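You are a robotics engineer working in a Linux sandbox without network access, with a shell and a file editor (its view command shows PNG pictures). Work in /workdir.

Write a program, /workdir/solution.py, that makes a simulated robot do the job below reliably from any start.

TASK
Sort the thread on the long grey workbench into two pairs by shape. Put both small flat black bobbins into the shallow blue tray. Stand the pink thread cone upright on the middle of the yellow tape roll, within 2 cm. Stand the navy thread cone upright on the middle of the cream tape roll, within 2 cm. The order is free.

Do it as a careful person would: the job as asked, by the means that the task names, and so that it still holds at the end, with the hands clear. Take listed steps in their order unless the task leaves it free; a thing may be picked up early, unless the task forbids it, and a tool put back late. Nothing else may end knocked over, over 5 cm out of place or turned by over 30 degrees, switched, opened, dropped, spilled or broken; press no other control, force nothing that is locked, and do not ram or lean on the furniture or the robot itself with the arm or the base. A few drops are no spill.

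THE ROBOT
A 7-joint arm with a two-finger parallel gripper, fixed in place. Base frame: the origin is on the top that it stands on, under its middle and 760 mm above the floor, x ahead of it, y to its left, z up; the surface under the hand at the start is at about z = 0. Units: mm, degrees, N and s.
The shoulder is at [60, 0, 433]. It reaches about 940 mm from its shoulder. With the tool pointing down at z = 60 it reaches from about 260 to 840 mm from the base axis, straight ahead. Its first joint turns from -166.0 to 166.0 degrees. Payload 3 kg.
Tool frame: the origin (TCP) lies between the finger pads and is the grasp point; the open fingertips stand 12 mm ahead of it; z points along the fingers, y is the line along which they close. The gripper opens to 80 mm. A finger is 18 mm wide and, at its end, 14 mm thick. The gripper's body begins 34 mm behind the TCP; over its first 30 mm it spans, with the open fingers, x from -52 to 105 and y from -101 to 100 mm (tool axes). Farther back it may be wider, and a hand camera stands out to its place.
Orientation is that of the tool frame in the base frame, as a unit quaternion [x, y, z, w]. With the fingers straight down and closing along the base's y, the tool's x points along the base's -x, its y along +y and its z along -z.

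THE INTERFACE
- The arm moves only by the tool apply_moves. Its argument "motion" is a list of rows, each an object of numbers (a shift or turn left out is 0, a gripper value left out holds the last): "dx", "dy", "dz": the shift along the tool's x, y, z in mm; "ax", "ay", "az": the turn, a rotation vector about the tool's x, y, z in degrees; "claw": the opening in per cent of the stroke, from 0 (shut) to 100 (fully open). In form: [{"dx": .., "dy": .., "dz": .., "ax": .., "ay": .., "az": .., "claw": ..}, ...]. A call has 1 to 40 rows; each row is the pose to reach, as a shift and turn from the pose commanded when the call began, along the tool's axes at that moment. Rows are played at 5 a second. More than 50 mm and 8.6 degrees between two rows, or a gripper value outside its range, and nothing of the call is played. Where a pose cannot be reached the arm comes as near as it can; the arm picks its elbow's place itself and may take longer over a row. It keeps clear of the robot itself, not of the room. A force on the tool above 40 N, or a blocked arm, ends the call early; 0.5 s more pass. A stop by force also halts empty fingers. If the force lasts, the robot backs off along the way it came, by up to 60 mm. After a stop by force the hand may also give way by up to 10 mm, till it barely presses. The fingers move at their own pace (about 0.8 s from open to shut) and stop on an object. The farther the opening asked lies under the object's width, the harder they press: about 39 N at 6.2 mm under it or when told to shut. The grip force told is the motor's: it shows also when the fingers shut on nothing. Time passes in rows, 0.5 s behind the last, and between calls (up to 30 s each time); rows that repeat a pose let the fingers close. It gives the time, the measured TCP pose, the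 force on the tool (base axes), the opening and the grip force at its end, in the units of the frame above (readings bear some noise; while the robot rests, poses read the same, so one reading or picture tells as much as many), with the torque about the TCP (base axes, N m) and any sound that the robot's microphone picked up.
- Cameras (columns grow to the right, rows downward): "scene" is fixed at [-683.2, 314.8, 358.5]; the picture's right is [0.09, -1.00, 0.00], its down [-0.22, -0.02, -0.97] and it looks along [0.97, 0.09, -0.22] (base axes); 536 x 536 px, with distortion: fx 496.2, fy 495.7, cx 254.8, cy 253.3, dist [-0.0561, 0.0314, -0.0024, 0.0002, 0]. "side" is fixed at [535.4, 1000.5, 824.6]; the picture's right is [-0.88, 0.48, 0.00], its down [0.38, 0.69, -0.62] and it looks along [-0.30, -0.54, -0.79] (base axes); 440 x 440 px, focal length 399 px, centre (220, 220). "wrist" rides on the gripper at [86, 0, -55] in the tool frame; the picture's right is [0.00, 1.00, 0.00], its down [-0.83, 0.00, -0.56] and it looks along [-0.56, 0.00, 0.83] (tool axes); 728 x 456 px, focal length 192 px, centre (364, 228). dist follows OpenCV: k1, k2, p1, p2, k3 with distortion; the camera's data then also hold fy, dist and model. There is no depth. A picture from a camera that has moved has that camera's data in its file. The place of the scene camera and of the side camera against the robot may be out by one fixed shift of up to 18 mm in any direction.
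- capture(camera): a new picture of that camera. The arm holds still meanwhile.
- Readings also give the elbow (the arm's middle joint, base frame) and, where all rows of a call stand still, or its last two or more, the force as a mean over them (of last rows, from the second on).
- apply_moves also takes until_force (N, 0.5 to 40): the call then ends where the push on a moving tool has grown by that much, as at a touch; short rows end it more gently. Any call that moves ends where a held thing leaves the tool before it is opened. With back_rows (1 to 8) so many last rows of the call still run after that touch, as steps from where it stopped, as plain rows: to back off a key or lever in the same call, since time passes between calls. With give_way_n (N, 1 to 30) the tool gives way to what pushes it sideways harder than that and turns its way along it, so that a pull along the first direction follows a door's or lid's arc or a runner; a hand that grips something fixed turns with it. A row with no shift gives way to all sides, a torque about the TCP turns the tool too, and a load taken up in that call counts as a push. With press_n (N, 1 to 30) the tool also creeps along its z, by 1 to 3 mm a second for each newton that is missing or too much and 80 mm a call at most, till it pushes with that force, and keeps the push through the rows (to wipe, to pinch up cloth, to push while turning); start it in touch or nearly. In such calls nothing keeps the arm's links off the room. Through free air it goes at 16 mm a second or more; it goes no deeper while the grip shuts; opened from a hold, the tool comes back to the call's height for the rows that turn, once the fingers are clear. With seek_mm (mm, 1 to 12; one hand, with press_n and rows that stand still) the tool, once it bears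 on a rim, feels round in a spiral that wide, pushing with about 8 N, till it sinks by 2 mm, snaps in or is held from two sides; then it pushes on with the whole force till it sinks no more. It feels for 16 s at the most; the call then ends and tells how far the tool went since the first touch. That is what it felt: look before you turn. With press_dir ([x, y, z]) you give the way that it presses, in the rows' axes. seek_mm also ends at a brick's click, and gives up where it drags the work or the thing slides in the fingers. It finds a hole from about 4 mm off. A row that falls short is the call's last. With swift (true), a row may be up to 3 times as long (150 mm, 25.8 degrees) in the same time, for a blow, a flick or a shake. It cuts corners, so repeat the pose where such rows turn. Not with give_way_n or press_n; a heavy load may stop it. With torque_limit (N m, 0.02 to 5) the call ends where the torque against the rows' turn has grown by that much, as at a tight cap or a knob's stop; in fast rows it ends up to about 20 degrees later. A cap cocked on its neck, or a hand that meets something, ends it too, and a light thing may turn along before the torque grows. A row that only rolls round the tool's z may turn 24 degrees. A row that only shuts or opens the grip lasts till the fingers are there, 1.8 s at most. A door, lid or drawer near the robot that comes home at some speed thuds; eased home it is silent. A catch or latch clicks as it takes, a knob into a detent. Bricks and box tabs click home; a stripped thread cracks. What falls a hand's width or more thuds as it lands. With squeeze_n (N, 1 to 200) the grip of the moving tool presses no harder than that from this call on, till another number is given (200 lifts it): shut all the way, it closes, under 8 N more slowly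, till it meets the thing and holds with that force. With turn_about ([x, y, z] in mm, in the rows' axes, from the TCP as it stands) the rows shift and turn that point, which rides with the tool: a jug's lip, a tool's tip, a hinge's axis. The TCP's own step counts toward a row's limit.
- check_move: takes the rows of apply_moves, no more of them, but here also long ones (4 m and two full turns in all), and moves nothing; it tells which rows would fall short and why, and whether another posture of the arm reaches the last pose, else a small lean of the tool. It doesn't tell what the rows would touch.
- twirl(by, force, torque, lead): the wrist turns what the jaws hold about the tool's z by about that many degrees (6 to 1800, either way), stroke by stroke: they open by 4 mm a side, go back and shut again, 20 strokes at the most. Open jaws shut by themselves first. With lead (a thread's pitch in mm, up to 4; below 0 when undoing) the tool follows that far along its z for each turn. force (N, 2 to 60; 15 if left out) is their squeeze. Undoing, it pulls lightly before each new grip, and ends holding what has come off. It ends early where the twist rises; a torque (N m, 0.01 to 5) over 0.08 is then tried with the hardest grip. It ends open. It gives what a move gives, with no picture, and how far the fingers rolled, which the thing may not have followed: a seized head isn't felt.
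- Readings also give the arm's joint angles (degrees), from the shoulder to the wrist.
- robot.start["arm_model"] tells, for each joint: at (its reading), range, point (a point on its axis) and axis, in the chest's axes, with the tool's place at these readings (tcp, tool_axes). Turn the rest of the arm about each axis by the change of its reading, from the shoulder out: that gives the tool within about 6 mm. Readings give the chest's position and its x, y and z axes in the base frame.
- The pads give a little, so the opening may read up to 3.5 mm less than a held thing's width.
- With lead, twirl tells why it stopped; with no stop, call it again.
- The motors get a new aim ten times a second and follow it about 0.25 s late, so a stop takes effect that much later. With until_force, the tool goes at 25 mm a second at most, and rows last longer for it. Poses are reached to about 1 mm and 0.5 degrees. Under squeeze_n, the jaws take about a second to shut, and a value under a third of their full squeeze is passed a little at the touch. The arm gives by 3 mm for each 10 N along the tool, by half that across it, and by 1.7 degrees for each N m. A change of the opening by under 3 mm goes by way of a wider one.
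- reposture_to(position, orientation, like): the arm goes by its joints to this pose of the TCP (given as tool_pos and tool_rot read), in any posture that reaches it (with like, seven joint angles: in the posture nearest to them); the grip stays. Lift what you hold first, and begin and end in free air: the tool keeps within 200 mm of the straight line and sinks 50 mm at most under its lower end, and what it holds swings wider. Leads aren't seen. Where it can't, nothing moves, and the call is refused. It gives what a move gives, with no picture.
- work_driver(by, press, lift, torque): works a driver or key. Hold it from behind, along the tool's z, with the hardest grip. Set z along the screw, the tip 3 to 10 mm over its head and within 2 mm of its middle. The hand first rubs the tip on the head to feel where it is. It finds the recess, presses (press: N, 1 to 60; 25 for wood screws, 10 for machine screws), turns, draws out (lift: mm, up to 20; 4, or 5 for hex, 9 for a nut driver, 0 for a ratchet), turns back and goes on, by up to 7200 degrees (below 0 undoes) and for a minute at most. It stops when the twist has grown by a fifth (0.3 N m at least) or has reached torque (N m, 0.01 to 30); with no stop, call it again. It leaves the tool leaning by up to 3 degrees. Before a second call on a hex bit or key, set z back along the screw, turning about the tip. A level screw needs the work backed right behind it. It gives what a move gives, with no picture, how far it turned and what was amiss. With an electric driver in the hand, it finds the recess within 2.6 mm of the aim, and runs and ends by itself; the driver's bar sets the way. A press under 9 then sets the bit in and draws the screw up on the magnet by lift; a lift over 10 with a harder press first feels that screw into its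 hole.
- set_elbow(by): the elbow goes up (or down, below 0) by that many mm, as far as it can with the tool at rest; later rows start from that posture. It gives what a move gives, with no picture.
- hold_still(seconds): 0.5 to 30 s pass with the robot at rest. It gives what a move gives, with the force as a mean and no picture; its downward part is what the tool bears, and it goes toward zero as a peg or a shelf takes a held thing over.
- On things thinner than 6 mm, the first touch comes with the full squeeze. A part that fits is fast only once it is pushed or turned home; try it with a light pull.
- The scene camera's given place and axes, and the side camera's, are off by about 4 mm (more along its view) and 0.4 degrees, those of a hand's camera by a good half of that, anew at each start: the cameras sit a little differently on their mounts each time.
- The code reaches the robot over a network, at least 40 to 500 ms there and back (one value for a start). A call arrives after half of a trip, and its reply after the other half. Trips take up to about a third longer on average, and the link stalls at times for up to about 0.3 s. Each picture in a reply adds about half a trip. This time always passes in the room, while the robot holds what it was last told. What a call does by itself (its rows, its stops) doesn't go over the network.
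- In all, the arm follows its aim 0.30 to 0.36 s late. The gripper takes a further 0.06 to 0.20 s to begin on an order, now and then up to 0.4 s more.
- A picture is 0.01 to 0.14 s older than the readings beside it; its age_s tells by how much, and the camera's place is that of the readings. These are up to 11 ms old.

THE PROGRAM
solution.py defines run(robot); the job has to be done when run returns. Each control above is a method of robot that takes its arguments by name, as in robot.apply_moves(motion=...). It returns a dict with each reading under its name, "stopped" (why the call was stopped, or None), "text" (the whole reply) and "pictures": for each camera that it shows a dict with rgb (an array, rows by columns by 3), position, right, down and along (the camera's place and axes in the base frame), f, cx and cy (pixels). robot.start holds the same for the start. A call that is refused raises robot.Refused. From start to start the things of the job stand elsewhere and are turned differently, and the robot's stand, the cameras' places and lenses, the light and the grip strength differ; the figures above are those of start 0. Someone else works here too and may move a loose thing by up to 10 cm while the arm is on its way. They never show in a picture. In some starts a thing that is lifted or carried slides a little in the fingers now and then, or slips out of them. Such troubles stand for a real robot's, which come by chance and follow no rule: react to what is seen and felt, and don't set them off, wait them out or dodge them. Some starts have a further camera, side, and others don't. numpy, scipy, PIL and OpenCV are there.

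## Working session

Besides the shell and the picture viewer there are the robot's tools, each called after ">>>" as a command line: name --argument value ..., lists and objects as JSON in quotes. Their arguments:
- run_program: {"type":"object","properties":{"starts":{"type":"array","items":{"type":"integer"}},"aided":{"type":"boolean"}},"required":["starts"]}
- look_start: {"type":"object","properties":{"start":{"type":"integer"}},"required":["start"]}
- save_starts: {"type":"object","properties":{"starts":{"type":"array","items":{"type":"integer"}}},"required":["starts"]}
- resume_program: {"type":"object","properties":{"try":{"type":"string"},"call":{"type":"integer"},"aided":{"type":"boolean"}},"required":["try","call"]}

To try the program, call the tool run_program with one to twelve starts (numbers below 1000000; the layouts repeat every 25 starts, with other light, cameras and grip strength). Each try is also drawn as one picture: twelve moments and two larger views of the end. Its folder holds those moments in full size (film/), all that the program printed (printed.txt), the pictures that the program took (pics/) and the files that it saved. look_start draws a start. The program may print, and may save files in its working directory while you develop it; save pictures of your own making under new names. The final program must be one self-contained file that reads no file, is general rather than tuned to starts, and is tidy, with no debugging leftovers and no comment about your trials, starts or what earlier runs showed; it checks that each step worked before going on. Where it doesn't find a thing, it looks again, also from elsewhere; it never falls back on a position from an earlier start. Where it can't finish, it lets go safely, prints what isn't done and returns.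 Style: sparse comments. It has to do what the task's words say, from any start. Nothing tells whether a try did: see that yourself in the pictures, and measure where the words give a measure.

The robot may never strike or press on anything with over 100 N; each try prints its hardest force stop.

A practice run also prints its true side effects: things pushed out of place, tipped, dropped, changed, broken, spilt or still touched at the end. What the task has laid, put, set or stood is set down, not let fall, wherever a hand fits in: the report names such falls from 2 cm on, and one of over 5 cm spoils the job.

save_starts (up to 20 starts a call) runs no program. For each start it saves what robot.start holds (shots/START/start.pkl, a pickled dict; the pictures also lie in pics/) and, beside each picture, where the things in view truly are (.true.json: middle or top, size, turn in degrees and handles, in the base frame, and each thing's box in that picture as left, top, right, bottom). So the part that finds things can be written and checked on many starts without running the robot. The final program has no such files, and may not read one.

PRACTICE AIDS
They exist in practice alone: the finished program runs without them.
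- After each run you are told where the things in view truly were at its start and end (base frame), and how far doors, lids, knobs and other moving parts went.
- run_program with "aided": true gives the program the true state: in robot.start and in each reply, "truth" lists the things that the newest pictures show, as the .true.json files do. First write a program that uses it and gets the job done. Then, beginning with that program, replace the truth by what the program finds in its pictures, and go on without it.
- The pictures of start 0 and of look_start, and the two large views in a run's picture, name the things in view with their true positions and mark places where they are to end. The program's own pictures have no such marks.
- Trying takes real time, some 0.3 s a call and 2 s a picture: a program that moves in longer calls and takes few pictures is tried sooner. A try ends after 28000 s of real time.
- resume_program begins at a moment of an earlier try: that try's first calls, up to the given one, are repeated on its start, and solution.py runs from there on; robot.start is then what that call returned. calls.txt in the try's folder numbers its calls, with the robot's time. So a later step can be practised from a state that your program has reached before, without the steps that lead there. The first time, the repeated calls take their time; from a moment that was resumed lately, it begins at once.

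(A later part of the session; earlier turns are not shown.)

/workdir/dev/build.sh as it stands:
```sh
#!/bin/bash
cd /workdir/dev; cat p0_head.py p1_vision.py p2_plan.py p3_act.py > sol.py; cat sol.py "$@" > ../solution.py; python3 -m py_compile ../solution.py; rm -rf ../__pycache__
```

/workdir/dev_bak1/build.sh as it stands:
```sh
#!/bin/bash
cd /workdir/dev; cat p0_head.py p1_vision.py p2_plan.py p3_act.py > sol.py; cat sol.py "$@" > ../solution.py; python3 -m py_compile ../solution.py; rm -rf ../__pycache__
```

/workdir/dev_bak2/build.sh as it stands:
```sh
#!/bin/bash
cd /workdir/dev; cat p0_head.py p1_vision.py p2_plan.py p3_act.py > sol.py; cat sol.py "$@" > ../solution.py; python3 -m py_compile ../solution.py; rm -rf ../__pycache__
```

```bash
cd /workdir/dev; tail -n +301 p3_act.py; cat harness.py; cat x_drop.py x_slide.py; cat sm.py
```

```text
                continue
            above = at_height(grasp, max(thing.top + 32.0, 100.0))
            path = self.path_to(above)
            onward = [grasp, above, at_height(end, end[2] + 25.0), end]
            if path is not None and self.arm.can_follow(path + onward[:2 if radius_of(end) < 330 else 4]):
                self.travel(path[:-1])
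                self.arm.set_gap(opening_for(thing))
                return grasp
            refused.append(grasp)
        return None

    def lose(self, name, reason):
        """Drops what is known of a thing, so that it is searched for afresh."""
        del self.things[name]
        raise Trouble(reason)

    def close_in(self, name, grasp, wary):
        """Lowers the fingers round a thing, looking at each stage; False if things have moved meanwhile."""
        planned = self.things[name]
        stages = [planned.top + 22.0, grasp[2]] if planned.is_cone else [95.0, grasp[2] + 30.0]
        for stage, height in enumerate([h for h in stages if h < self.arm.pose[2] - 12] + [grasp[2]]):
            if self.look(name) == GONE and (wary or stage == 0):
                self.rise()
                if self.look(name) != SEEN:
                    self.lose(name, f"the {name} is no longer where it was")
                return False
            thing = self.things[name]
            aim = shifted(grasp, (thing.middle - planned.middle) * [1, 1, 0])
            tight = clearances(aim[None], opening_for(thing), apart_from(self.things, name)).min() < 0.5
            if norm(aim - grasp) > 8 or norm(thing.axis - planned.axis) > 0.15 or tight:
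                self.rise()
                return False
            if norm(at_height(aim, height) - self.arm.pose) > 1.5:
                path = [at_height(aim, self.arm.pose[2]), at_height(aim, height)]
                if self.arm.play(path, 5.0, until_force=4.0) and self.arm.pose[2] > grasp[2] + 3.0:
                    self.lose(name, f"the hand met something on its way down to the {name}")
        return True

    def pick(self, make_goal):
        """Grips the goal's thing; returns False if there is no way to bring it there."""
        for attempt in range(5):
            goal = make_goal()
            grasp = self.approach(goal)
            if grasp is None:
                return False
            if self.close_in(goal.name, grasp, wary=attempt < 2):
                break
        else:
            self.lose(goal.name, f"the {goal.name} did not stay in its place")
        thing = self.things[goal.name]
        if not thing.is_cone and self.arm.pose[2] > grasp[2] + 0.7:
            self.arm.touch_down(grasp[2])
        self.arm.set_gap(0.0)
        low, high = (40.0, 54.0) if thing.is_cone else (6.0, 24.0)
        if not low < self.arm.gap < high:
            self.arm.set_gap(opening_for(thing))
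            self.lose(goal.name, f"the fingers missed the {goal.name}")
        del self.things[goal.name]
        if self.arm.gap < 14.0:
            thing = Thing.lying(goal.name, thing.middle, self.arm.pose[3] + 90.0)
        self.load = in_hand(thing, self.arm.pose)
        self.load.foot[1] -= self.load.middle[1]
        self.pick_places.append(thing.middle)
        return True

    def carry(self, goal, blocked):
        """Brings the load to just above its goal; returns the pose at which to set it down."""
        ends, costs = goal.options(self.carried, self.arm.pose, list(self.things.values()))
        costs += np.abs(ends[:, 3] - self.arm.pose[3]) / 400
        for spot in blocked:
            costs += 20.0 * ramp(norm(ends[:, :2] - spot), 30.0, 0.0)
        for end in ends[np.argsort(costs)][:10]:
            path = self.path_to(at_height(end, end[2] + (20.0 if self.load.is_cone else 28.0)))
            if path is not None and self.arm.can_follow(path + [end]):
                return end if self.travel(path) else self.carry(goal, blocked)
        raise Trouble(f"there is no way to set the {goal.name} down")

    def sink_to(self, end):
        """Lowers the load onto a spot till it touches; tells whether it did so at about the expected height."""
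        height = max(self.arm.pose[2], end[2] + 7.0)
        self.arm.play([at_height(self.arm.pose, height), at_height(end, height), at_height(end, end[2] + 7.0)],
                      4.0, until_force=5.0)
        self.check_load()
        touched = self.arm.touch_down(end[2] - 6.0)
        self.check_load()
        return touched and abs(self.arm.pose[2] - end[2]) < 4.5

    def has_moved(self, planned, limit):
        return self.look(planned.name) == GONE or norm(self.things[planned.name].body() - planned.body()).max() > limit

    def stands_alone(self):
        """Loosens the grip on a cone, and takes hold of it again if it leans."""
        self.arm.set_gap(self.arm.gap + 10.0)
        self.arm.wait(1.0)
        self.see_load(self.snap())
        cone, tcp = self.carried, self.arm.pose[:3]
        if cone.tilt < 4.5:
            return True
        off_axis = cone.foot + cone.axis * (tcp[2] - cone.foot[2]) / cone.axis[2] - tcp
        sideways = tool_axes(self.arm.pose)[:, 1]
        self.arm.follow([shifted(self.arm.pose, off_axis - sideways * (off_axis @ sideways))], 4.0)
        self.arm.set_gap(0.0)
        self.load = in_hand(cone, self.arm.pose)
        self.check_load()
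        return False

    def seat(self, roll):
        """Stands the held cone level on the roll's middle; False if the roll has moved."""
        # The foot spans the hole only just, so it tips in unless it is well centred.
        slack = max(0.5, CONE_CORE[0][0] - HOLE[roll.name])
        trim, rest = np.zeros(3), None
        for attempt in range(20):
            spot = top_of(self.things[roll.name]) + trim
            miss, askew = self.carried.foot - spot, self.carried.tilt > 3.0
            if rest is None or askew or norm(miss) > 6:
                level = set_downs(self.load.foot, self.load.axis, [spot], [self.arm.pose[3]])[0]
                touched = self.sink_to(level if askew else shifted(self.arm.pose, -miss))
                rest = self.arm.pose[2] if touched else None
            elif norm(miss[:2]) > slack + 0.04 * attempt:
                self.travel([at_height(shifted(self.arm.pose, -0.7 * miss), rest + 1.3)])
            elif self.stands_alone():
                return True
            else:
                trim, rest = trim + 1.5 * direction(angle_of(self.carried.axis)), None
                self.travel([shifted(self.arm.pose, 18.0 * UP)])
            if self.has_moved(roll, 12.0):
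                return False
        raise Trouble(f"the {self.load.name} could not be centred on the {roll.name}")

    def lower(self, end, support):
        """Lowers the load onto its support or the bench; False if the support has moved or the spot is taken."""
        if support is not None and support.name in HOLE:
            return self.seat(support)
        self.sink_to(end)
        if self.arm.pose[2] > end[2] + (20.0 if self.load.is_cone else 8.0):
            return False
        return support is None or (not self.has_moved(support, 8.0)
                                   and in_tray(self.carried.middle, self.things["tray"], 12.0))

    def release(self, gap):
        thing, self.load = self.carried, None
        self.arm.set_gap(gap)
        self.things[thing.name] = thing
        self.rise()

    def place(self, make_goal):
        seen_from_aside, blocked = False, []
        for _ in range(6):
            goal = make_goal()
            end = self.carry(goal, blocked)
            support = self.things.get(goal.support)
            if support is not None:
                state = self.look(support.name)
                if state == GONE or (state == HIDDEN and not seen_from_aside):
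                    self.look_around_for(support.name)
                    seen_from_aside = True
                    continue
                planned, support = support, self.things[support.name]
                if norm(support.body() - planned.body()).max() > 8:
                    continue
                end = shifted(end, support.foot - planned.foot)
            if self.lower(end, support):
                self.release(goal.gap)
                return
            blocked.append(end[:2])
            self.travel([shifted(self.arm.pose, 28.0 * UP)])
        raise Trouble(f"the {goal.name} could not be set down")

    def aside(self, name, upright, keep_off=None):
        """A goal on free bench within easy reach."""
        grid = np.mgrid[-210:900:30, -900:900:30, 0:1].reshape(3, -1).T.astype(float)
        grid = grid[depth_in(self.area, grid) >= 0]
        room = np.min([thing.distance(grid + 8 * UP) for thing in apart_from(self.things, name)], 0)
        merit = (np.minimum(room, 150) + 2 * np.minimum(depth_in(self.area, grid), 30)
                 - 0.4 * np.abs(radius_of(grid) - 560))
        if keep_off is not None:
            merit += np.minimum(norm(grid - keep_off), 260)
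        return Goal(name, None, grid[np.argsort(-merit)[:6]], upright, 80.0 if name in ROLL_FOR else 36.0)

    def transfer(self, make_goal):
        if not self.pick(make_goal):
            return False
        self.place(make_goal)
        return True

    def move_aside(self, thing, keep_off=None):
        return self.transfer(lambda: self.aside(thing.name, thing.is_cone and thing.tilt < 20, keep_off))

    def make_room_for(self, name):
        """Where a thing can't go straight to its goal, moves it, or a cone in the way, to a handier place."""
        places = [self.things[name].middle, self.things[ROLL_FOR.get(name, "tray")].middle]
        if self.move_aside(self.things[name]):
            return True
        pairs = [(norm(cone.middle - place), cone, place)
                 for cone in apart_from(self.things, name) if cone.is_cone for place in places]
        return any(self.move_aside(cone, place)
                   for distance, cone, place in sorted(pairs, key=lambda pair: pair[0]) if distance < 260)

    def let_go(self):
        """Ends with empty fingers, setting down what they still hold."""
        if self.load is None:
            return
        try:
            self.arm.wait(1.0)
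            self.check_load()
            self.place(lambda: self.aside(self.load.name, self.load.is_cone and self.carried.tilt < 45))
        except (Trouble, self.robot.Refused):
            if self.load is not None and self.arm.gap > 5.0:
                self.arm.touch_down(13.0)
                self.release(opening_for(self.carried))
        self.load = None

    def is_done(self, name):
        thing, support = self.things.get(name), self.things.get(ROLL_FOR.get(name, "tray"))
        if thing is None or support is None:
            return False
        if not thing.is_cone:
            return in_tray(thing.middle, support, 9.0)
        miss = thing.foot - top_of(support)
        return thing.tilt < 6.0 and norm(miss[:2]) < 10.0 and abs(miss[2]) < 8.0

    def open_jobs(self):
        return [name for name in BOBBINS + tuple(ROLL_FOR) if not self.is_done(name)]

    def ready_jobs(self):
        return [name for name in self.open_jobs()
                if name in self.things and ROLL_FOR.get(name, "tray") in self.things and self.tries[name] < 8]

    def try_job(self, name):
        self.tries[name] += 1
        if name in ROLL_FOR and self.things[name].tilt > 45:
            return self.transfer(lambda: self.aside(name, upright=True))
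        if not self.transfer(lambda: Goal.final(name, self.things)):
            return False
        if self.look(name) == GONE or not self.is_done(name):
            raise Trouble(f"the {name} is not seen in its place")
        return True

    def work(self):
        """Does the open jobs, as far as that goes without a new survey; False if nothing can be moved."""
        while self.ready_jobs():
            order = sorted(best_order(self.ready_jobs(), self.things), key=lambda name: self.tries[name] // 3)
            if not any(self.try_job(name) for name in order):
                return any(self.make_room_for(name) for name in order)
            if self.arm.twist > 90:
                break
        return True

    def run(self):
        idle = 0
        for _ in range(20):
            try:
                self.survey()
                if not self.open_jobs():
                    return
                if not self.ready_jobs() or not self.work():
                    idle += 1
                if idle == 2:
                    return
            except (Trouble, self.robot.Refused) as trouble:
                print(f"Looking again: {trouble}")
                self.let_go()


def run(robot):
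    job = Job(robot)
    job.run()
    job.rise()
    for name in job.open_jobs():
        place = f"upright on the {ROLL_FOR[name]}" if name in ROLL_FOR else "in the tray"
        print(f"Not done: the {name} is not seen {place}.")
    if not job.open_jobs():
        print("Done: both bobbins lie in the tray and both cones stand on their rolls.")


# ---- development harness
import time as _time, pickle as _pickle, traceback as _tb
_NM={'pink thread cone':'pink cone','navy thread cone':'navy cone','yellow tape roll':'yellow roll','masking tape roll':'cream roll','bobbin tray':'tray','thread spool':'spool','full bobbin':'bobbin'}
_S={'truth':[],'t':0,'n':0,'log':[],'job':None}
np.set_printoptions(precision=1,suppress=True,linewidth=200)
def _P(*a): open('out.txt','a').write('[%d %.0fs] '%(_S['n'],_S['t'])+' '.join(map(str,a))+'\n')
def _true(name,near=None):
    c=[(np.array(t.get('centre',t.get('top'))),t.get('tilt',0)) for t in _S['truth'] if _NM.get(t['name'],'?') in name]
    return min(c,key=lambda x:0 if near is None else norm(x[0][:2]-near[:2])) if c else None
def _err(t):
    m=t.foot+t.axis*54.6 if t.is_cone else t.middle; x=_true(t.name,m)
    return '%s%s%s%s'%(t.name[:4],np.round(m).astype(int),'' if t.tilt<.05 else ' tilt%.1f'%t.tilt,'' if x is None else ' e%s'%((m-x[0])[:2])+(' T%d'%x[1] if x[1] else ''))
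def _short(t):
    m=t.foot+t.axis*54.6 if t.is_cone else t.middle; x=_true(t.name,m)
    return '%s %.1f'%(t.name[:2],norm((m-x[0])[:2])) if x is not None and norm((m-x[0])[:2])<5 and t.tilt<3 else _err(t)
class _Out(BaseException): pass
class _R:
    def __init__(s,r): s._r=r; s.start=r.start; s.Refused=r.Refused
    def __getattr__(s,k):
        f=getattr(s._r,k)
        def g(**kw):
            _S['n']+=1
            if _S['n']>_S.get('max',420): raise _Out()
            try: r=f(**kw)
            except s.Refused as e: _P('REFUSED',k,e); raise
            _S['truth']=r.get('truth',_S['truth']); _S['t']=r.get('t',_S['t'])
            if k=='check_move' and 'would fall' in r['text']: _P('check',r['text'][:200])
            if k=='reposture_to': _P('reposture',r['joint angles'])
            if r.get('stopped') and 'as was asked' not in r['stopped']: _P('STOP',r['stopped'][:90],r.get('tool_pos'),r.get('wrist_force'),r.get('finger_gap'))
            if k=='capture':
                j=_S['job']; p=dict(r['pictures'][kw['camera']]); p['rgb']=cv2.imencode('.png',p['rgb'])[1]
                _S['log'].append(dict(n=_S['n'],cam=kw['camera'],pic=p,pose=j.arm.pose,gap=j.arm.gap,truth=_S['truth'],mount=j.mount,tint=j.tint,
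                    things={n:(t.foot,t.axes) for n,t in j.things.items()},load=None if j.load is None else (j.load.name,j.load.foot,j.load.axes),
                    stack=[x.name for x in _tb.extract_stack() if x.name not in('g','w')][-5:]))
            return r
        return g
def _wrap(c,n,after):
    f=getattr(c,n)
    def w(s,*a,**k):
        r=f(s,*a,**k); after(s,r,*a); return r
    setattr(c,n,w)
_wrap(Job,'__init__',lambda s,r,*a:_S.update(job=s))
_wrap(Job,'calibrate',lambda s,r,*a:_P('mount',s.mount,'tint',s.tint*100))
_wrap(Job,'survey',lambda s,r:_P('survey',' | '.join(_short(t) for t in s.things.values()),'missing',s.missing(),'open',len(s.open_jobs())))
def _look(s,r,t):
    x=''
    if s.load is not None and s.load.is_cone:
        c=s.carried; x='held '+_err(c)+' gap %.1f'%s.arm.gap
        if t in HOLE:
            x+=' miss %s'%(c.foot-top_of(s.things[t]))
            if _true(c.name) and _true(t): x+=' true %s'%(_true(c.name)[0]-_true(t)[0])[:2]
    _P('  look z%.0f'%s.arm.pose[2],'' if r==SEEN else r.upper(),_err(s.things[t]),x)
_wrap(Job,'look',_look)
_wrap(Job,'approach',lambda s,r,g:_P('approach',g.name,g.support,r,'' if r is None else 'roll %.0f clear %s'%(r[3]-bearing(r),clearances(r[None],opening_for(s.things[g.name]),apart_from(s.things,g.name)).min().round(1)),np.round(s.arm.joints).astype(int)))
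_wrap(Job,'pick',lambda s,r,g:_P('pick',r,s.arm.pose,s.arm.gap))
_wrap(Job,'carry',lambda s,r,g,b:_P('carry',r,'roll %.0f'%(r[3]-bearing(r)),s.arm.gap,np.round(s.arm.joints).astype(int)))
_wrap(Job,'stands_alone',lambda s,r:_P('  alone',r,_err(s.carried)))
_wrap(Job,'sink_to',lambda s,r,e:_P('  sink',r,'dz %.1f'%(s.arm.pose[2]-e[2])))
_wrap(Job,'let_go',lambda s,r:_P('let_go'))
_run=run
def print(*a): _P('SAY',*a)
def run(robot):
    t0=_time.time()
    try:
        r=_R(robot); _S['truth']=robot.start.get('truth',[])
        if 'prelude' in globals(): prelude(r)
        _run(r)
    except _Out: _P('SAY BUDGET')
    except Exception: _P(_tb.format_exc()); raise
    finally:
        _P('real %.0f cpu %.0f'%(_time.time()-t0,_time.process_time())); _pickle.dump(_S['log'],open('log.pkl','wb'))
_done=set()
_travel=Job.travel
def _tr(s,path):
    if s.load is None or s.load.name in _done or len(path)<2 or s.load.name=="pink cone": return _travel(s,path)
    _done.add(s.load.name); rng=np.random.default_rng(int(abs(s.arm.pose[0])*10))
    poses=between([s.arm.pose]+path,4.0,7.0); d=norm(poses[:,:2]-poses[-1,:2])
    lim=rng.uniform(5,70) if s.load.is_cone else rng.uniform(20,55)
    k=np.argmax(d<lim)
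    s.arm.follow(list(poses[:k:4])+[poses[k]],20.0)
    _P('SAY inject drop',s.load.name,'%.0f'%lim)
    s.arm.set_gap(80 if s.load.is_cone else 36); s.arm.wait(1.0); s.load=None
    raise Trouble('injected')
Job.travel=_tr
_S['max']=600
_sl=[]
_follow=Arm.follow
def _fo(s,path,step=36.0,**o):
    j=_S['job']
    if j.load is None or j.load.name!='pink cone' or _sl or norm(path[-1][:2]-s.pose[:2])<15 or j.carried.tilt>10 or abs(s.pose[5])>46: return _follow(s,path,step,**o)
    rng=np.random.default_rng(int(abs(s.pose[0])*10))
    if rng.random()<.6: return _follow(s,path,step,**o)
    _sl.append(1); k=len(path)//2
    if k: _follow(s,path[:k],step)
    s.set_gap(s.gap+5); s.wait(0.5); s.set_gap(0); _P('SAY inject slide',s.gap,s.pose)
    _follow(s,path[k:],step)
Arm.follow=_fo
import sys,glob,re
for a in sys.argv[1:]:
  for f in sorted(glob.glob(f'/workdir/runs/{a}*/out.txt'),key=lambda f:int(re.search(r'start(\d+)',f)[1])):
    L=open(f).read().split('\n'); print('==',f.split('/')[-2],L[-2],'approaches',sum(' approach ' in l for l in L),'carries',sum('] carry' in l for l in L),'sinks',sum(' sink ' in l for l in L),'seatlooks',sum('crea' in l and 'held' in l for l in L))
    for i,l in enumerate(L):
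        if 'SAY Done' in l: continue
        if any(k in l for k in ('SAY','STOP','GONE','REFUSED','False','Error','None')): print('  ',l[:170])
        elif 'survey' in l and ('[ ' in l[12:] or 'e[' in l or "missing []" not in l): print('  ',l[:260])
        elif 'alone' in l and 'navy' in l: print('     ',L[i-1][L[i-1].find('held')+22:],'|',l[l.find('navy')+17:])
        elif ' look ' in l:
            m=re.search(r' e\[ *([-\d.]+) +([-\d.]+) *\]',l)
            if m and max(abs(float(m[1])),abs(float(m[2])))>3: print('  ',l[:170])
```

```bash
cd /workdir/dev; cp -r /workdir/dev /workdir/dev_bak3; ./build.sh harness.py; ls /workdir/runs | tail -20
```

```text
022_start49
022_start51
022_start52
022_start53
022_start57
022_start58
023_start58
024_start49
025_start47
026_start58
027_start49
028_start47
029_start59
029_start60
029_start61
029_start62
029_start64
029_start65
029_start66
029_start68
```

>>> run_program --starts '[62,64,65,66,68,47,56,57,58,59,60,61]' --aided true

```text
start 62: the program ran to its end; ended at 223 s after 158 calls; force stops 0; side effects: none; picture: runs/030_start62/film.png
truly, at the start (base frame, mm): full bobbin middle [239.0, 294.0, 5.0], turned 138.0 degrees; bobbin tray top [476.0, 269.0, 2.0], turned 35.0 degrees; full bobbin middle [439.0, 9.0, 5.0], turned 19.0 degrees; pink thread cone middle [325.0, 266.0, 55.0], turned 40.0 degrees; yellow tape roll middle [262.0, 124.0, 7.0], turned -104.0 degrees; navy thread cone middle [906.0, 59.0, 55.0], turned 13.0 degrees; masking tape roll middle [747.0, 263.0, 23.0], turned 161.0 degrees; thread spool middle [501.0, 100.0, 22.0], turned 0.0 degrees; bobbin tray middle [476.0, 269.0, 8.0], turned 35.0 degrees
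truly, at the end (base frame, mm): full bobbin middle [484.0, 258.0, 9.0], turned -142.0 degrees; bobbin tray top [476.0, 269.0, 2.0], turned 35.0 degrees; full bobbin middle [469.0, 282.0, 9.0], turned -56.0 degrees; pink thread cone middle [263.0, 125.0, 68.0], turned 32.0 degrees; yellow tape roll middle [262.0, 124.0, 7.0], turned -104.0 degrees; navy thread cone middle [747.0, 264.0, 99.0], turned 21.0 degrees; masking tape roll middle [748.0, 264.0, 23.0], turned 161.0 degrees; thread spool middle [501.0, 100.0, 22.0], turned 0.0 degrees; bobbin tray middle [476.0, 269.0, 8.0], turned 35.0 degrees

start 64: the program ran to its end; ended at 171 s after 124 calls; force stops 0; side effects: none; picture: runs/030_start64/film.png
truly, at the start (base frame, mm): full bobbin middle [349.0, 175.0, 5.0], turned 74.0 degrees; bobbin tray top [404.0, 272.0, 2.0], turned -114.0 degrees; full bobbin middle [719.0, 119.0, 5.0], turned 118.0 degrees; pink thread cone middle [333.0, 91.0, 55.0], turned 100.0 degrees; yellow tape roll middle [170.0, 289.0, 7.0], turned -73.0 degrees; navy thread cone middle [745.0, 222.0, 55.0], turned -70.0 degrees; masking tape roll middle [680.0, 429.0, 23.0], turned 0.0 degrees; bobbin tray middle [404.0, 272.0, 8.0], turned -114.0 degrees; thread spool middle [500.0, 269.0, 22.0], turned 0.0 degrees
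truly, at the end (base frame, mm): full bobbin middle [418.0, 268.0, 9.0], turned -9.0 degrees; bobbin tray top [404.0, 272.0, 2.0], turned -114.0 degrees; full bobbin middle [392.0, 279.0, 9.0], turned 50.0 degrees; pink thread cone middle [170.0, 290.0, 68.0], turned 152.0 degrees; yellow tape roll middle [170.0, 289.0, 7.0], turned -73.0 degrees; navy thread cone middle [680.0, 428.0, 99.0], turned -55.0 degrees; masking tape roll middle [680.0, 429.0, 23.0], turned 0.0 degrees; thread spool middle [500.0, 269.0, 22.0], turned 0.0 degrees; bobbin tray middle [404.0, 272.0, 8.0], turned -114.0 degrees

start 65: the program ran to its end; ended at 185 s after 135 calls; force stops 0; side effects: none; picture: runs/030_start65/film.png
truly, at the start (base frame, mm): full bobbin middle [351.0, 133.0, 5.0], turned -29.0 degrees; bobbin tray top [550.0, 386.0, 2.0], turned 0.0 degrees; full bobbin middle [634.0, 62.0, 5.0], turned 154.0 degrees; pink thread cone middle [213.0, 220.0, 55.0], turned 58.0 degrees; yellow tape roll middle [370.0, 396.0, 7.0], turned 0.0 degrees; navy thread cone middle [893.0, 208.0, 55.0], turned 59.0 degrees; masking tape roll middle [768.0, 206.0, 23.0], turned -162.0 degrees; thread spool middle [550.0, 236.0, 22.0], turned 0.0 degrees; bobbin tray middle [550.0, 386.0, 8.0], turned 0.0 degrees
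truly, at the end (base frame, mm): full bobbin middle [553.0, 371.0, 9.0], turned 60.0 degrees; bobbin tray top [553.0, 386.0, 2.0], turned 0.0 degrees; full bobbin middle [552.0, 401.0, 9.0], turned -122.0 degrees; pink thread cone middle [370.0, 398.0, 68.0], turned 66.0 degrees; yellow tape roll middle [370.0, 396.0, 7.0], turned 0.0 degrees; navy thread cone middle [769.0, 206.0, 99.0], turned 60.0 degrees; masking tape roll middle [768.0, 206.0, 23.0], turned -163.0 degrees; thread spool middle [550.0, 236.0, 22.0], turned 0.0 degrees; bobbin tray middle [553.0, 386.0, 8.0], turned 0.0 degrees

start 66: the program ran to its end; ended at 242 s after 134 calls; force stops 0; side effects: none; picture: runs/030_start66/film.png
truly, at the start (base frame, mm): full bobbin middle [243.0, -642.0, 5.0], turned -44.0 degrees; bobbin tray top [214.0, -508.0, 2.0], turned 167.0 degrees; full bobbin middle [133.0, -460.0, 5.0], turned 134.0 degrees; pink thread cone middle [494.0, -716.0, 55.0], turned 76.0 degrees; yellow tape roll middle [445.0, -499.0, 7.0], turned -122.0 degrees; navy thread cone middle [262.0, -344.0, 55.0], turned 149.0 degrees; masking tape roll middle [19.0, -210.0, 23.0], turned 97.0 degrees; thread spool middle [308.0, -450.0, 22.0], turned 135.0 degrees
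truly, at the end (base frame, mm): full bobbin middle [211.0, -522.0, 9.0], turned -74.0 degrees; bobbin tray top [216.0, -509.0, 2.0], turned 167.0 degrees; full bobbin middle [218.0, -497.0, 9.0], turned -128.0 degrees; pink thread cone middle [447.0, -500.0, 68.0], turned 84.0 degrees; yellow tape roll middle [446.0, -499.0, 7.0], turned -122.0 degrees; navy thread cone middle [19.0, -210.0, 99.0], turned 111.0 degrees; masking tape roll middle [19.0, -210.0, 23.0], turned 97.0 degrees; thread spool middle [308.0, -450.0, 22.0], turned 135.0 degrees; bobbin tray middle [216.0, -509.0, 8.0], turned 167.0 degrees

start 68: the program ran to its end; ended at 269 s after 177 calls; force stops 0; side effects: none; picture: runs/030_start68/film.png
truly, at the start (base frame, mm): full bobbin middle [223.0, 117.0, 5.0], turned -95.0 degrees; bobbin tray top [612.0, -95.0, 2.0], turned -45.0 degrees; full bobbin middle [616.0, -494.0, 5.0], turned -145.0 degrees; pink thread cone middle [366.0, -129.0, 55.0], turned -34.0 degrees; yellow tape roll middle [379.0, -16.0, 7.0], turned 43.0 degrees; navy thread cone middle [684.0, -466.0, 55.0], turned 143.0 degrees; masking tape roll middle [747.0, -215.0, 23.0], turned -45.0 degrees; thread spool middle [506.0, -201.0, 22.0], turned -45.0 degrees; bobbin tray middle [612.0, -95.0, 8.0], turned -45.0 degrees
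truly, at the end (base frame, mm): full bobbin middle [623.0, -86.0, 9.0], turned -79.0 degrees; bobbin tray top [613.0, -95.0, 2.0], turned -45.0 degrees; full bobbin middle [605.0, -105.0, 9.0], turned -39.0 degrees; pink thread cone middle [380.0, -17.0, 68.0], turned -19.0 degrees; yellow tape roll middle [379.0, -16.0, 7.0], turned 43.0 degrees; navy thread cone middle [747.0, -215.0, 99.0], turned 158.0 degrees; masking tape roll middle [747.0, -215.0, 23.0], turned -45.0 degrees; thread spool middle [506.0, -201.0, 22.0], turned -45.0 degrees; bobbin tray middle [613.0, -95.0, 8.0], turned -45.0 degrees

start 47: the program ran to its end; ended at 216 s after 132 calls; force stops 0; side effects: none; picture: runs/030_start47/film.png
truly, at the start (base frame, mm): full bobbin middle [672.0, 63.0, 5.0], turned -21.0 degrees; bobbin tray top [567.0, -220.0, 2.0], turned -17.0 degrees; full bobbin middle [255.0, -57.0, 5.0], turned -7.0 degrees; pink thread cone middle [681.0, 142.0, 55.0], turned -102.0 degrees; yellow tape roll middle [929.0, -84.0, 7.0], turned 89.0 degrees; navy thread cone middle [316.0, -198.0, 55.0], turned 141.0 degrees; masking tape roll middle [173.0, -215.0, 23.0], turned -64.0 degrees; bobbin tray middle [567.0, -220.0, 8.0], turned -17.0 degrees; thread spool middle [590.0, -50.0, 22.0], turned 180.0 degrees
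truly, at the end (base frame, mm): full bobbin middle [563.0, -235.0, 9.0], turned -135.0 degrees; bobbin tray top [567.0, -220.0, 2.0], turned -17.0 degrees; full bobbin middle [569.0, -207.0, 9.0], turned 52.0 degrees; pink thread cone middle [931.0, -84.0, 68.0], turned -155.0 degrees; yellow tape roll middle [929.0, -84.0, 7.0], turned 89.0 degrees; navy thread cone middle [173.0, -216.0, 99.0], turned 118.0 degrees; masking tape roll middle [173.0, -215.0, 23.0], turned -64.0 degrees; bobbin tray middle [567.0, -220.0, 8.0], turned -17.0 degrees; thread spool middle [590.0, -50.0, 22.0], turned 180.0 degrees

start 56: the program ran to its end; ended at 176 s after 120 calls; force stops 0; side effects: none; picture: runs/030_start56/film.png
truly, at the start (base frame, mm): full bobbin middle [131.0, 724.0, 5.0], turned 64.0 degrees; bobbin tray top [397.0, 500.0, 2.0], turned -90.0 degrees; full bobbin middle [268.0, 216.0, 5.0], turned 1.0 degrees; pink thread cone middle [300.0, 797.0, 55.0], turned -142.0 degrees; yellow tape roll middle [281.0, 638.0, 7.0], turned 153.0 degrees; navy thread cone middle [146.0, 308.0, 55.0], turned -161.0 degrees; masking tape roll middle [407.0, 320.0, 23.0], turned -90.0 degrees; bobbin tray middle [397.0, 500.0, 8.0], turned -90.0 degrees; thread spool middle [247.0, 500.0, 22.0], turned -90.0 degrees
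truly, at the end (base frame, mm): full bobbin middle [383.0, 498.0, 9.0], turned -21.0 degrees; bobbin tray top [397.0, 499.0, 2.0], turned -90.0 degrees; full bobbin middle [411.0, 499.0, 9.0], turned -22.0 degrees; pink thread cone middle [282.0, 639.0, 68.0], turned -142.0 degrees; yellow tape roll middle [281.0, 638.0, 7.0], turned 153.0 degrees; navy thread cone middle [408.0, 320.0, 99.0], turned 169.0 degrees; masking tape roll middle [407.0, 320.0, 23.0], turned -90.0 degrees; bobbin tray middle [397.0, 499.0, 8.0], turned -90.0 degrees; thread spool middle [247.0, 500.0, 22.0], turned -90.0 degrees

start 57: the program ran to its end; ended at 234 s after 147 calls; force stops 0; side effects: none; picture: runs/030_start57/film.png
truly, at the start (base frame, mm): full bobbin middle [251.0, 399.0, 5.0], turned 57.0 degrees; bobbin tray top [469.0, 190.0, 2.0], turned 144.0 degrees; full bobbin middle [681.0, 412.0, 5.0], turned 157.0 degrees; pink thread cone middle [339.0, 102.0, 55.0], turned -130.0 degrees; yellow tape roll middle [344.0, 351.0, 7.0], turned 131.0 degrees; navy thread cone middle [592.0, 282.0, 55.0], turned 89.0 degrees; masking tape roll middle [552.0, 655.0, 23.0], turned -30.0 degrees; thread spool middle [420.0, 279.0, 22.0], turned 45.0 degrees
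truly, at the end (base frame, mm): full bobbin middle [459.0, 179.0, 9.0], turned 57.0 degrees; bobbin tray top [468.0, 191.0, 2.0], turned 144.0 degrees; full bobbin middle [476.0, 202.0, 9.0], turned 153.0 degrees; pink thread cone middle [346.0, 352.0, 68.0], turned -113.0 degrees; yellow tape roll middle [344.0, 351.0, 7.0], turned 131.0 degrees; navy thread cone middle [553.0, 657.0, 99.0], turned 121.0 degrees; masking tape roll middle [553.0, 656.0, 23.0], turned -30.0 degrees; thread spool middle [420.0, 279.0, 22.0], turned 45.0 degrees; bobbin tray middle [468.0, 191.0, 8.0], turned 144.0 degrees

start 58: the program ran to its end; ended at 192 s after 129 calls; force stops 0; side effects: none; picture: runs/030_start58/film.png
truly, at the start (base frame, mm): full bobbin middle [580.0, 20.0, 5.0], turned 116.0 degrees; bobbin tray top [399.0, -54.0, 2.0], turned -139.0 degrees; full bobbin middle [280.0, 206.0, 5.0], turned -82.0 degrees; pink thread cone middle [785.0, 138.0, 55.0], turned 40.0 degrees; yellow tape roll middle [826.0, -85.0, 7.0], turned -6.0 degrees; navy thread cone middle [249.0, 296.0, 55.0], turned 91.0 degrees; masking tape roll middle [494.0, 82.0, 23.0], turned -63.0 degrees; bobbin tray middle [399.0, -54.0, 8.0], turned -139.0 degrees; thread spool middle [500.0, 274.0, 22.0], turned 180.0 degrees
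truly, at the end (base frame, mm): full bobbin middle [408.0, -65.0, 9.0], turned 67.0 degrees; bobbin tray top [399.0, -54.0, 2.0], turned -139.0 degrees; full bobbin middle [390.0, -43.0, 9.0], turned -145.0 degrees; pink thread cone middle [827.0, -85.0, 68.0], turned 32.0 degrees; yellow tape roll middle [826.0, -85.0, 7.0], turned -6.0 degrees; navy thread cone middle [494.0, 82.0, 99.0], turned 45.0 degrees; masking tape roll middle [494.0, 82.0, 23.0], turned -63.0 degrees; bobbin tray middle [399.0, -54.0, 8.0], turned -139.0 degrees

start 59: the program ran to its end; ended at 207 s after 121 calls; force stops 0; side effects: none; picture: runs/030_start59/film.png
truly, at the start (base frame, mm): full bobbin middle [600.0, 324.0, 5.0], turned -89.0 degrees; bobbin tray top [734.0, 185.0, 2.0], turned -135.0 degrees; full bobbin middle [520.0, 272.0, 5.0], turned 77.0 degrees; pink thread cone middle [551.0, 484.0, 55.0], turned -121.0 degrees; yellow tape roll middle [759.0, 427.0, 7.0], turned 139.0 degrees; navy thread cone middle [431.0, 203.0, 55.0], turned -161.0 degrees; masking tape roll middle [566.0, 153.0, 23.0], turned -109.0 degrees; thread spool middle [628.0, 291.0, 22.0], turned -135.0 degrees; bobbin tray middle [734.0, 185.0, 8.0], turned -135.0 degrees
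truly, at the end (base frame, mm): full bobbin middle [726.0, 195.0, 9.0], turned -69.0 degrees; bobbin tray top [735.0, 186.0, 2.0], turned -135.0 degrees; full bobbin middle [743.0, 175.0, 9.0], turned 66.0 degrees; pink thread cone middle [761.0, 428.0, 68.0], turned -128.0 degrees; yellow tape roll middle [760.0, 427.0, 7.0], turned 139.0 degrees; navy thread cone middle [566.0, 153.0, 99.0], turned -168.0 degrees; masking tape roll middle [566.0, 153.0, 23.0], turned -109.0 degrees; bobbin tray middle [735.0, 186.0, 8.0], turned -135.0 degrees; thread spool middle [628.0, 291.0, 22.0], turned -135.0 degrees

start 60: the program ran to its end; ended at 223 s after 138 calls; force stops 0; side effects: none; picture: runs/030_start60/film.png
truly, at the start (base frame, mm): full bobbin middle [460.0, 588.0, 5.0], turned 69.0 degrees; bobbin tray top [461.0, 184.0, 2.0], turned 84.0 degrees; full bobbin middle [338.0, 426.0, 5.0], turned -146.0 degrees; pink thread cone middle [674.0, 594.0, 55.0], turned -21.0 degrees; yellow tape roll middle [735.0, 487.0, 7.0], turned 137.0 degrees; navy thread cone middle [274.0, 117.0, 55.0], turned -100.0 degrees; masking tape roll middle [366.0, 9.0, 23.0], turned -27.0 degrees
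truly, at the end (base frame, mm): full bobbin middle [445.0, 185.0, 9.0], turned 24.0 degrees; bobbin tray top [461.0, 184.0, 2.0], turned 84.0 degrees; full bobbin middle [473.0, 182.0, 9.0], turned 157.0 degrees; pink thread cone middle [736.0, 487.0, 68.0], turned -30.0 degrees; yellow tape roll middle [736.0, 487.0, 7.0], turned 137.0 degrees; navy thread cone middle [365.0, 9.0, 99.0], turned -117.0 degrees; masking tape roll middle [366.0, 9.0, 23.0], turned -27.0 degrees; thread spool middle [492.0, 351.0, 22.0], turned -135.0 degrees; bobbin tray middle [461.0, 184.0, 8.0], turned 84.0 degrees

start 61: the program ran to its end; ended at 183 s after 129 calls; force stops 0; side effects: none; picture: runs/030_start61/film.png
truly, at the start (base frame, mm): full bobbin middle [554.0, -145.0, 5.0], turned 79.0 degrees; bobbin tray top [500.0, -408.0, 2.0], turned 180.0 degrees; full bobbin middle [445.0, -222.0, 5.0], turned -148.0 degrees; pink thread cone middle [767.0, -181.0, 55.0], turned -12.0 degrees; yellow tape roll middle [812.0, -286.0, 7.0], turned 79.0 degrees; navy thread cone middle [421.0, -123.0, 55.0], turned -173.0 degrees; masking tape roll middle [143.0, -300.0, 23.0], turned -114.0 degrees; thread spool middle [500.0, -258.0, 22.0], turned 180.0 degrees; bobbin tray middle [500.0, -408.0, 8.0], turned 180.0 degrees
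truly, at the end (base frame, mm): full bobbin middle [500.0, -420.0, 9.0], turned -41.0 degrees; bobbin tray top [500.0, -408.0, 2.0], turned 180.0 degrees; full bobbin middle [499.0, -394.0, 9.0], turned 111.0 degrees; pink thread cone middle [813.0, -286.0, 68.0], turned -12.0 degrees; yellow tape roll middle [813.0, -286.0, 7.0], turned 79.0 degrees; navy thread cone middle [143.0, -300.0, 99.0], turned 127.0 degrees; masking tape roll middle [143.0, -300.0, 23.0], turned -114.0 degrees; bobbin tray middle [500.0, -408.0, 8.0], turned 180.0 degrees; thread spool middle [500.0, -258.0, 22.0], turned 180.0 degrees
```

```bash
cd /workdir/dev; python3 sm.py 030 | head -80; cat t_survey.py | head -40; cat t_look.py
```

```text
== 030_start47 [132 215s] real 472 cpu 31 approaches 4 carries 4 sinks 4 seatlooks 3
      01] tilt0.8 e[-0.8 -0.8] T1 gap 47.9 miss [ 0.1 -0.4  1.3] true [ 0. -1.] | 98] e[ 0.3 -0.7]
== 030_start56 [120 176s] real 383 cpu 22 approaches 4 carries 4 sinks 4 seatlooks 2
       tilt0.2 e[0.1 0.3] gap 47.8 miss [ 0.5  0.  -1.2] true [1. 0.] |  tilt0.4 e[0.4 0.5]
== 030_start57 [147 234s] real 506 cpu 35 approaches 5 carries 6 sinks 6 seatlooks 4
   [92 157s] approach navy cone None [591.2 199.4  21.5 -69.5   0.  -42.3] roll -90 clear 10.4 [  4  37   8 114  50  52  40]
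       tilt0.4 e[-0.4 -0.2] gap 44.1 miss [ 0.2  0.4 -0.3] true [0. 1.] |  tilt1.3 e[ 0.4 -0. ]
== 030_start58 [129 191s] real 428 cpu 26 approaches 4 carries 5 sinks 5 seatlooks 4
       tilt0.6 e[ 0.7 -0.2] gap 47.6 miss [ 0.4 -0.2 -0.1] true [0. 0.] |  tilt1.2 e[2.1 0.3]
== 030_start59 [121 207s] real 449 cpu 45 approaches 4 carries 4 sinks 4 seatlooks 2
       tilt0.2 e[-0.4  0.4] gap 47.8 miss [ 0.1  0.5 -1.2] true [0. 0.] |  tilt0.8 e[0.4 0.8]
== 030_start60 [138 222s] real 463 cpu 35 approaches 5 carries 4 sinks 4 seatlooks 4
       tilt2.0 e[-0.5  0.4] T2 gap 47.2 miss [ 0.3 -0.1  2.5] true [ 0. -2.] |  tilt0.2 e[0.8 0.5]
== 030_start61 [129 183s] real 421 cpu 33 approaches 4 carries 4 sinks 4 seatlooks 4
      01] tilt0.4 e[-0.9  0.6] gap 45.0 miss [-0.2  0.2  1.9] true [0. 0.] | 99] tilt0.2 e[-0.8  0.1]
== 030_start62 [158 223s] real 450 cpu 43 approaches 5 carries 4 sinks 4 seatlooks 5
   [55 85s] STOP stopped in row 11: the held thing left the tool; the commanded pose is now the measured on [363.7, 288.7, 45.5] [-0.3, -0.7, -0.3] 0.1
   [55 85s] SAY Looking again: stopped in row 11: the held thing left the tool; the commanded pose is now the measured one
       tilt0.9 e[ 0.5 -0.1] gap 47.3 miss [-0.1  0.3  0. ] true [-1.  0.] |  tilt1.3 e[ 1.2 -0.4]
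== 030_start64 [124 171s] real 373 cpu 20 approaches 4 carries 4 sinks 4 seatlooks 2
       tilt0.7 e[-0.6 -0.1] gap 48.8 miss [ 0.2 -0.4 -0.9] true [ 0. -1.] |  tilt0.1 e[-0.2  0.3]
== 030_start65 [135 184s] real 412 cpu 22 approaches 5 carries 4 sinks 4 seatlooks 4
       tilt0.8 e[0.  0.3] gap 47.6 miss [ 0.2 -0.1  0.6] true [1. 0.] |  tilt1.9 e[0.4 0.4]
== 030_start66 [134 241s] real 473 cpu 27 approaches 5 carries 4 sinks 4 seatlooks 4
      01] tilt0.5 e[-0.1 -0.1] gap 45.5 miss [-0.2  0.3  1.8] true [0. 1.] | 99] tilt0.2 e[-0.1  0.6]
== 030_start68 [177 269s] real 491 cpu 31 approaches 6 carries 4 sinks 4 seatlooks 4
   [73 120s] STOP stopped in row 10: the held thing left the tool; the commanded pose is now the measured on [699.5, -396.8, 147.6] [0.1, -1.2, 0.2] 0.1
   [73 120s] SAY Looking again: stopped in row 10: the held thing left the tool; the commanded pose is now the measured one
   [97 157s] STOP stopped in row 13: the held thing left the tool; the commanded pose is now the measured on [726.6, -290.9, 146.6] [0.1, -0.5, 0.4] 0.2
   [97 157s] SAY Looking again: stopped in row 13: the held thing left the tool; the commanded pose is now the measured one
      00] tilt0.3 e[-0.5  0.1] gap 48.9 miss [-0.1  0.2 -0.1] true [0. 0.] | 98] tilt0.7 e[-0.  -0.3]
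import time
from data import *
class R: start=None
for run in runs(sys.argv[1:]):
    E=[e for e in entries(run,False) if e['cam']=='wrist'][:4]
    if len(E)<4: continue
    V=[view(e) for e in E]; W=E[-1]['W']
    j=Job.__new__(Job); j.things={}; j.mount=0
    t0=time.time(); j.find(COLOURED+BOBBINS,V[:2]); m=j.missing(); j.find(COLOURED+BOBBINS,V)
    s=''
    for n in COLOURED+BOBBINS:
        t=j.things.get(n)
        if t is None: s+=' %s MISSING'%n[:3]; continue
        d=min(norm(t.foot-W[k].foot) for k in (BOBBINS if n in BOBBINS else [n]))
        s+=' %s %.1f%s'%(n[:3],d,' TILT%.0f'%t.tilt if t.tilt>.1 else '')
    print(run,'%.0fs'%(time.time()-t0),s,m)
from data import *
# replays single looks at bobbins from the logged belief
I=[];N=0
for run in runs(sys.argv[1:]):
    last=None
    for e in load(run):
        if e['cam']!='wrist' or e['load'] or 'look' not in e['stack']: continue
        T=things(e); v=None
        for n in BOBBINS:
            if n not in T or norm((T[n].middle-e['pose'][:3])[:2])>50: continue
            B=[t for t in e['truth'] if t['name']=='full bobbin' and norm(T[n].middle-t['centre'])<14]
            if not B: continue
            v=v or view(e); o=apart_from(T,n); t=locate(n,[v],o,T[n]); N+=1; edge=45<B[0].get('tilt',0)<135
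            if t is None or (t is not T[n] and ((t.tilt>45)!=edge or norm((t.middle-B[0]['centre'])[:2])>4.5)):
                I.append((v,t or T[n],'%s,%d T%d\n%s'%(run[9:],e['n'],B[0].get('tilt',0),'GONE' if t is None else 't%.0f %.2f e%.0f'%(t.tilt,match(t,v,o)[0],norm((t.middle-B[0]['centre'])[:2])))))
print(N,len(I)); tile(I[:36],130)
```

```bash
cd /workdir/dev; ./build.sh harness.py x_drop.py x_slide.py
```

```text
(no output)
```

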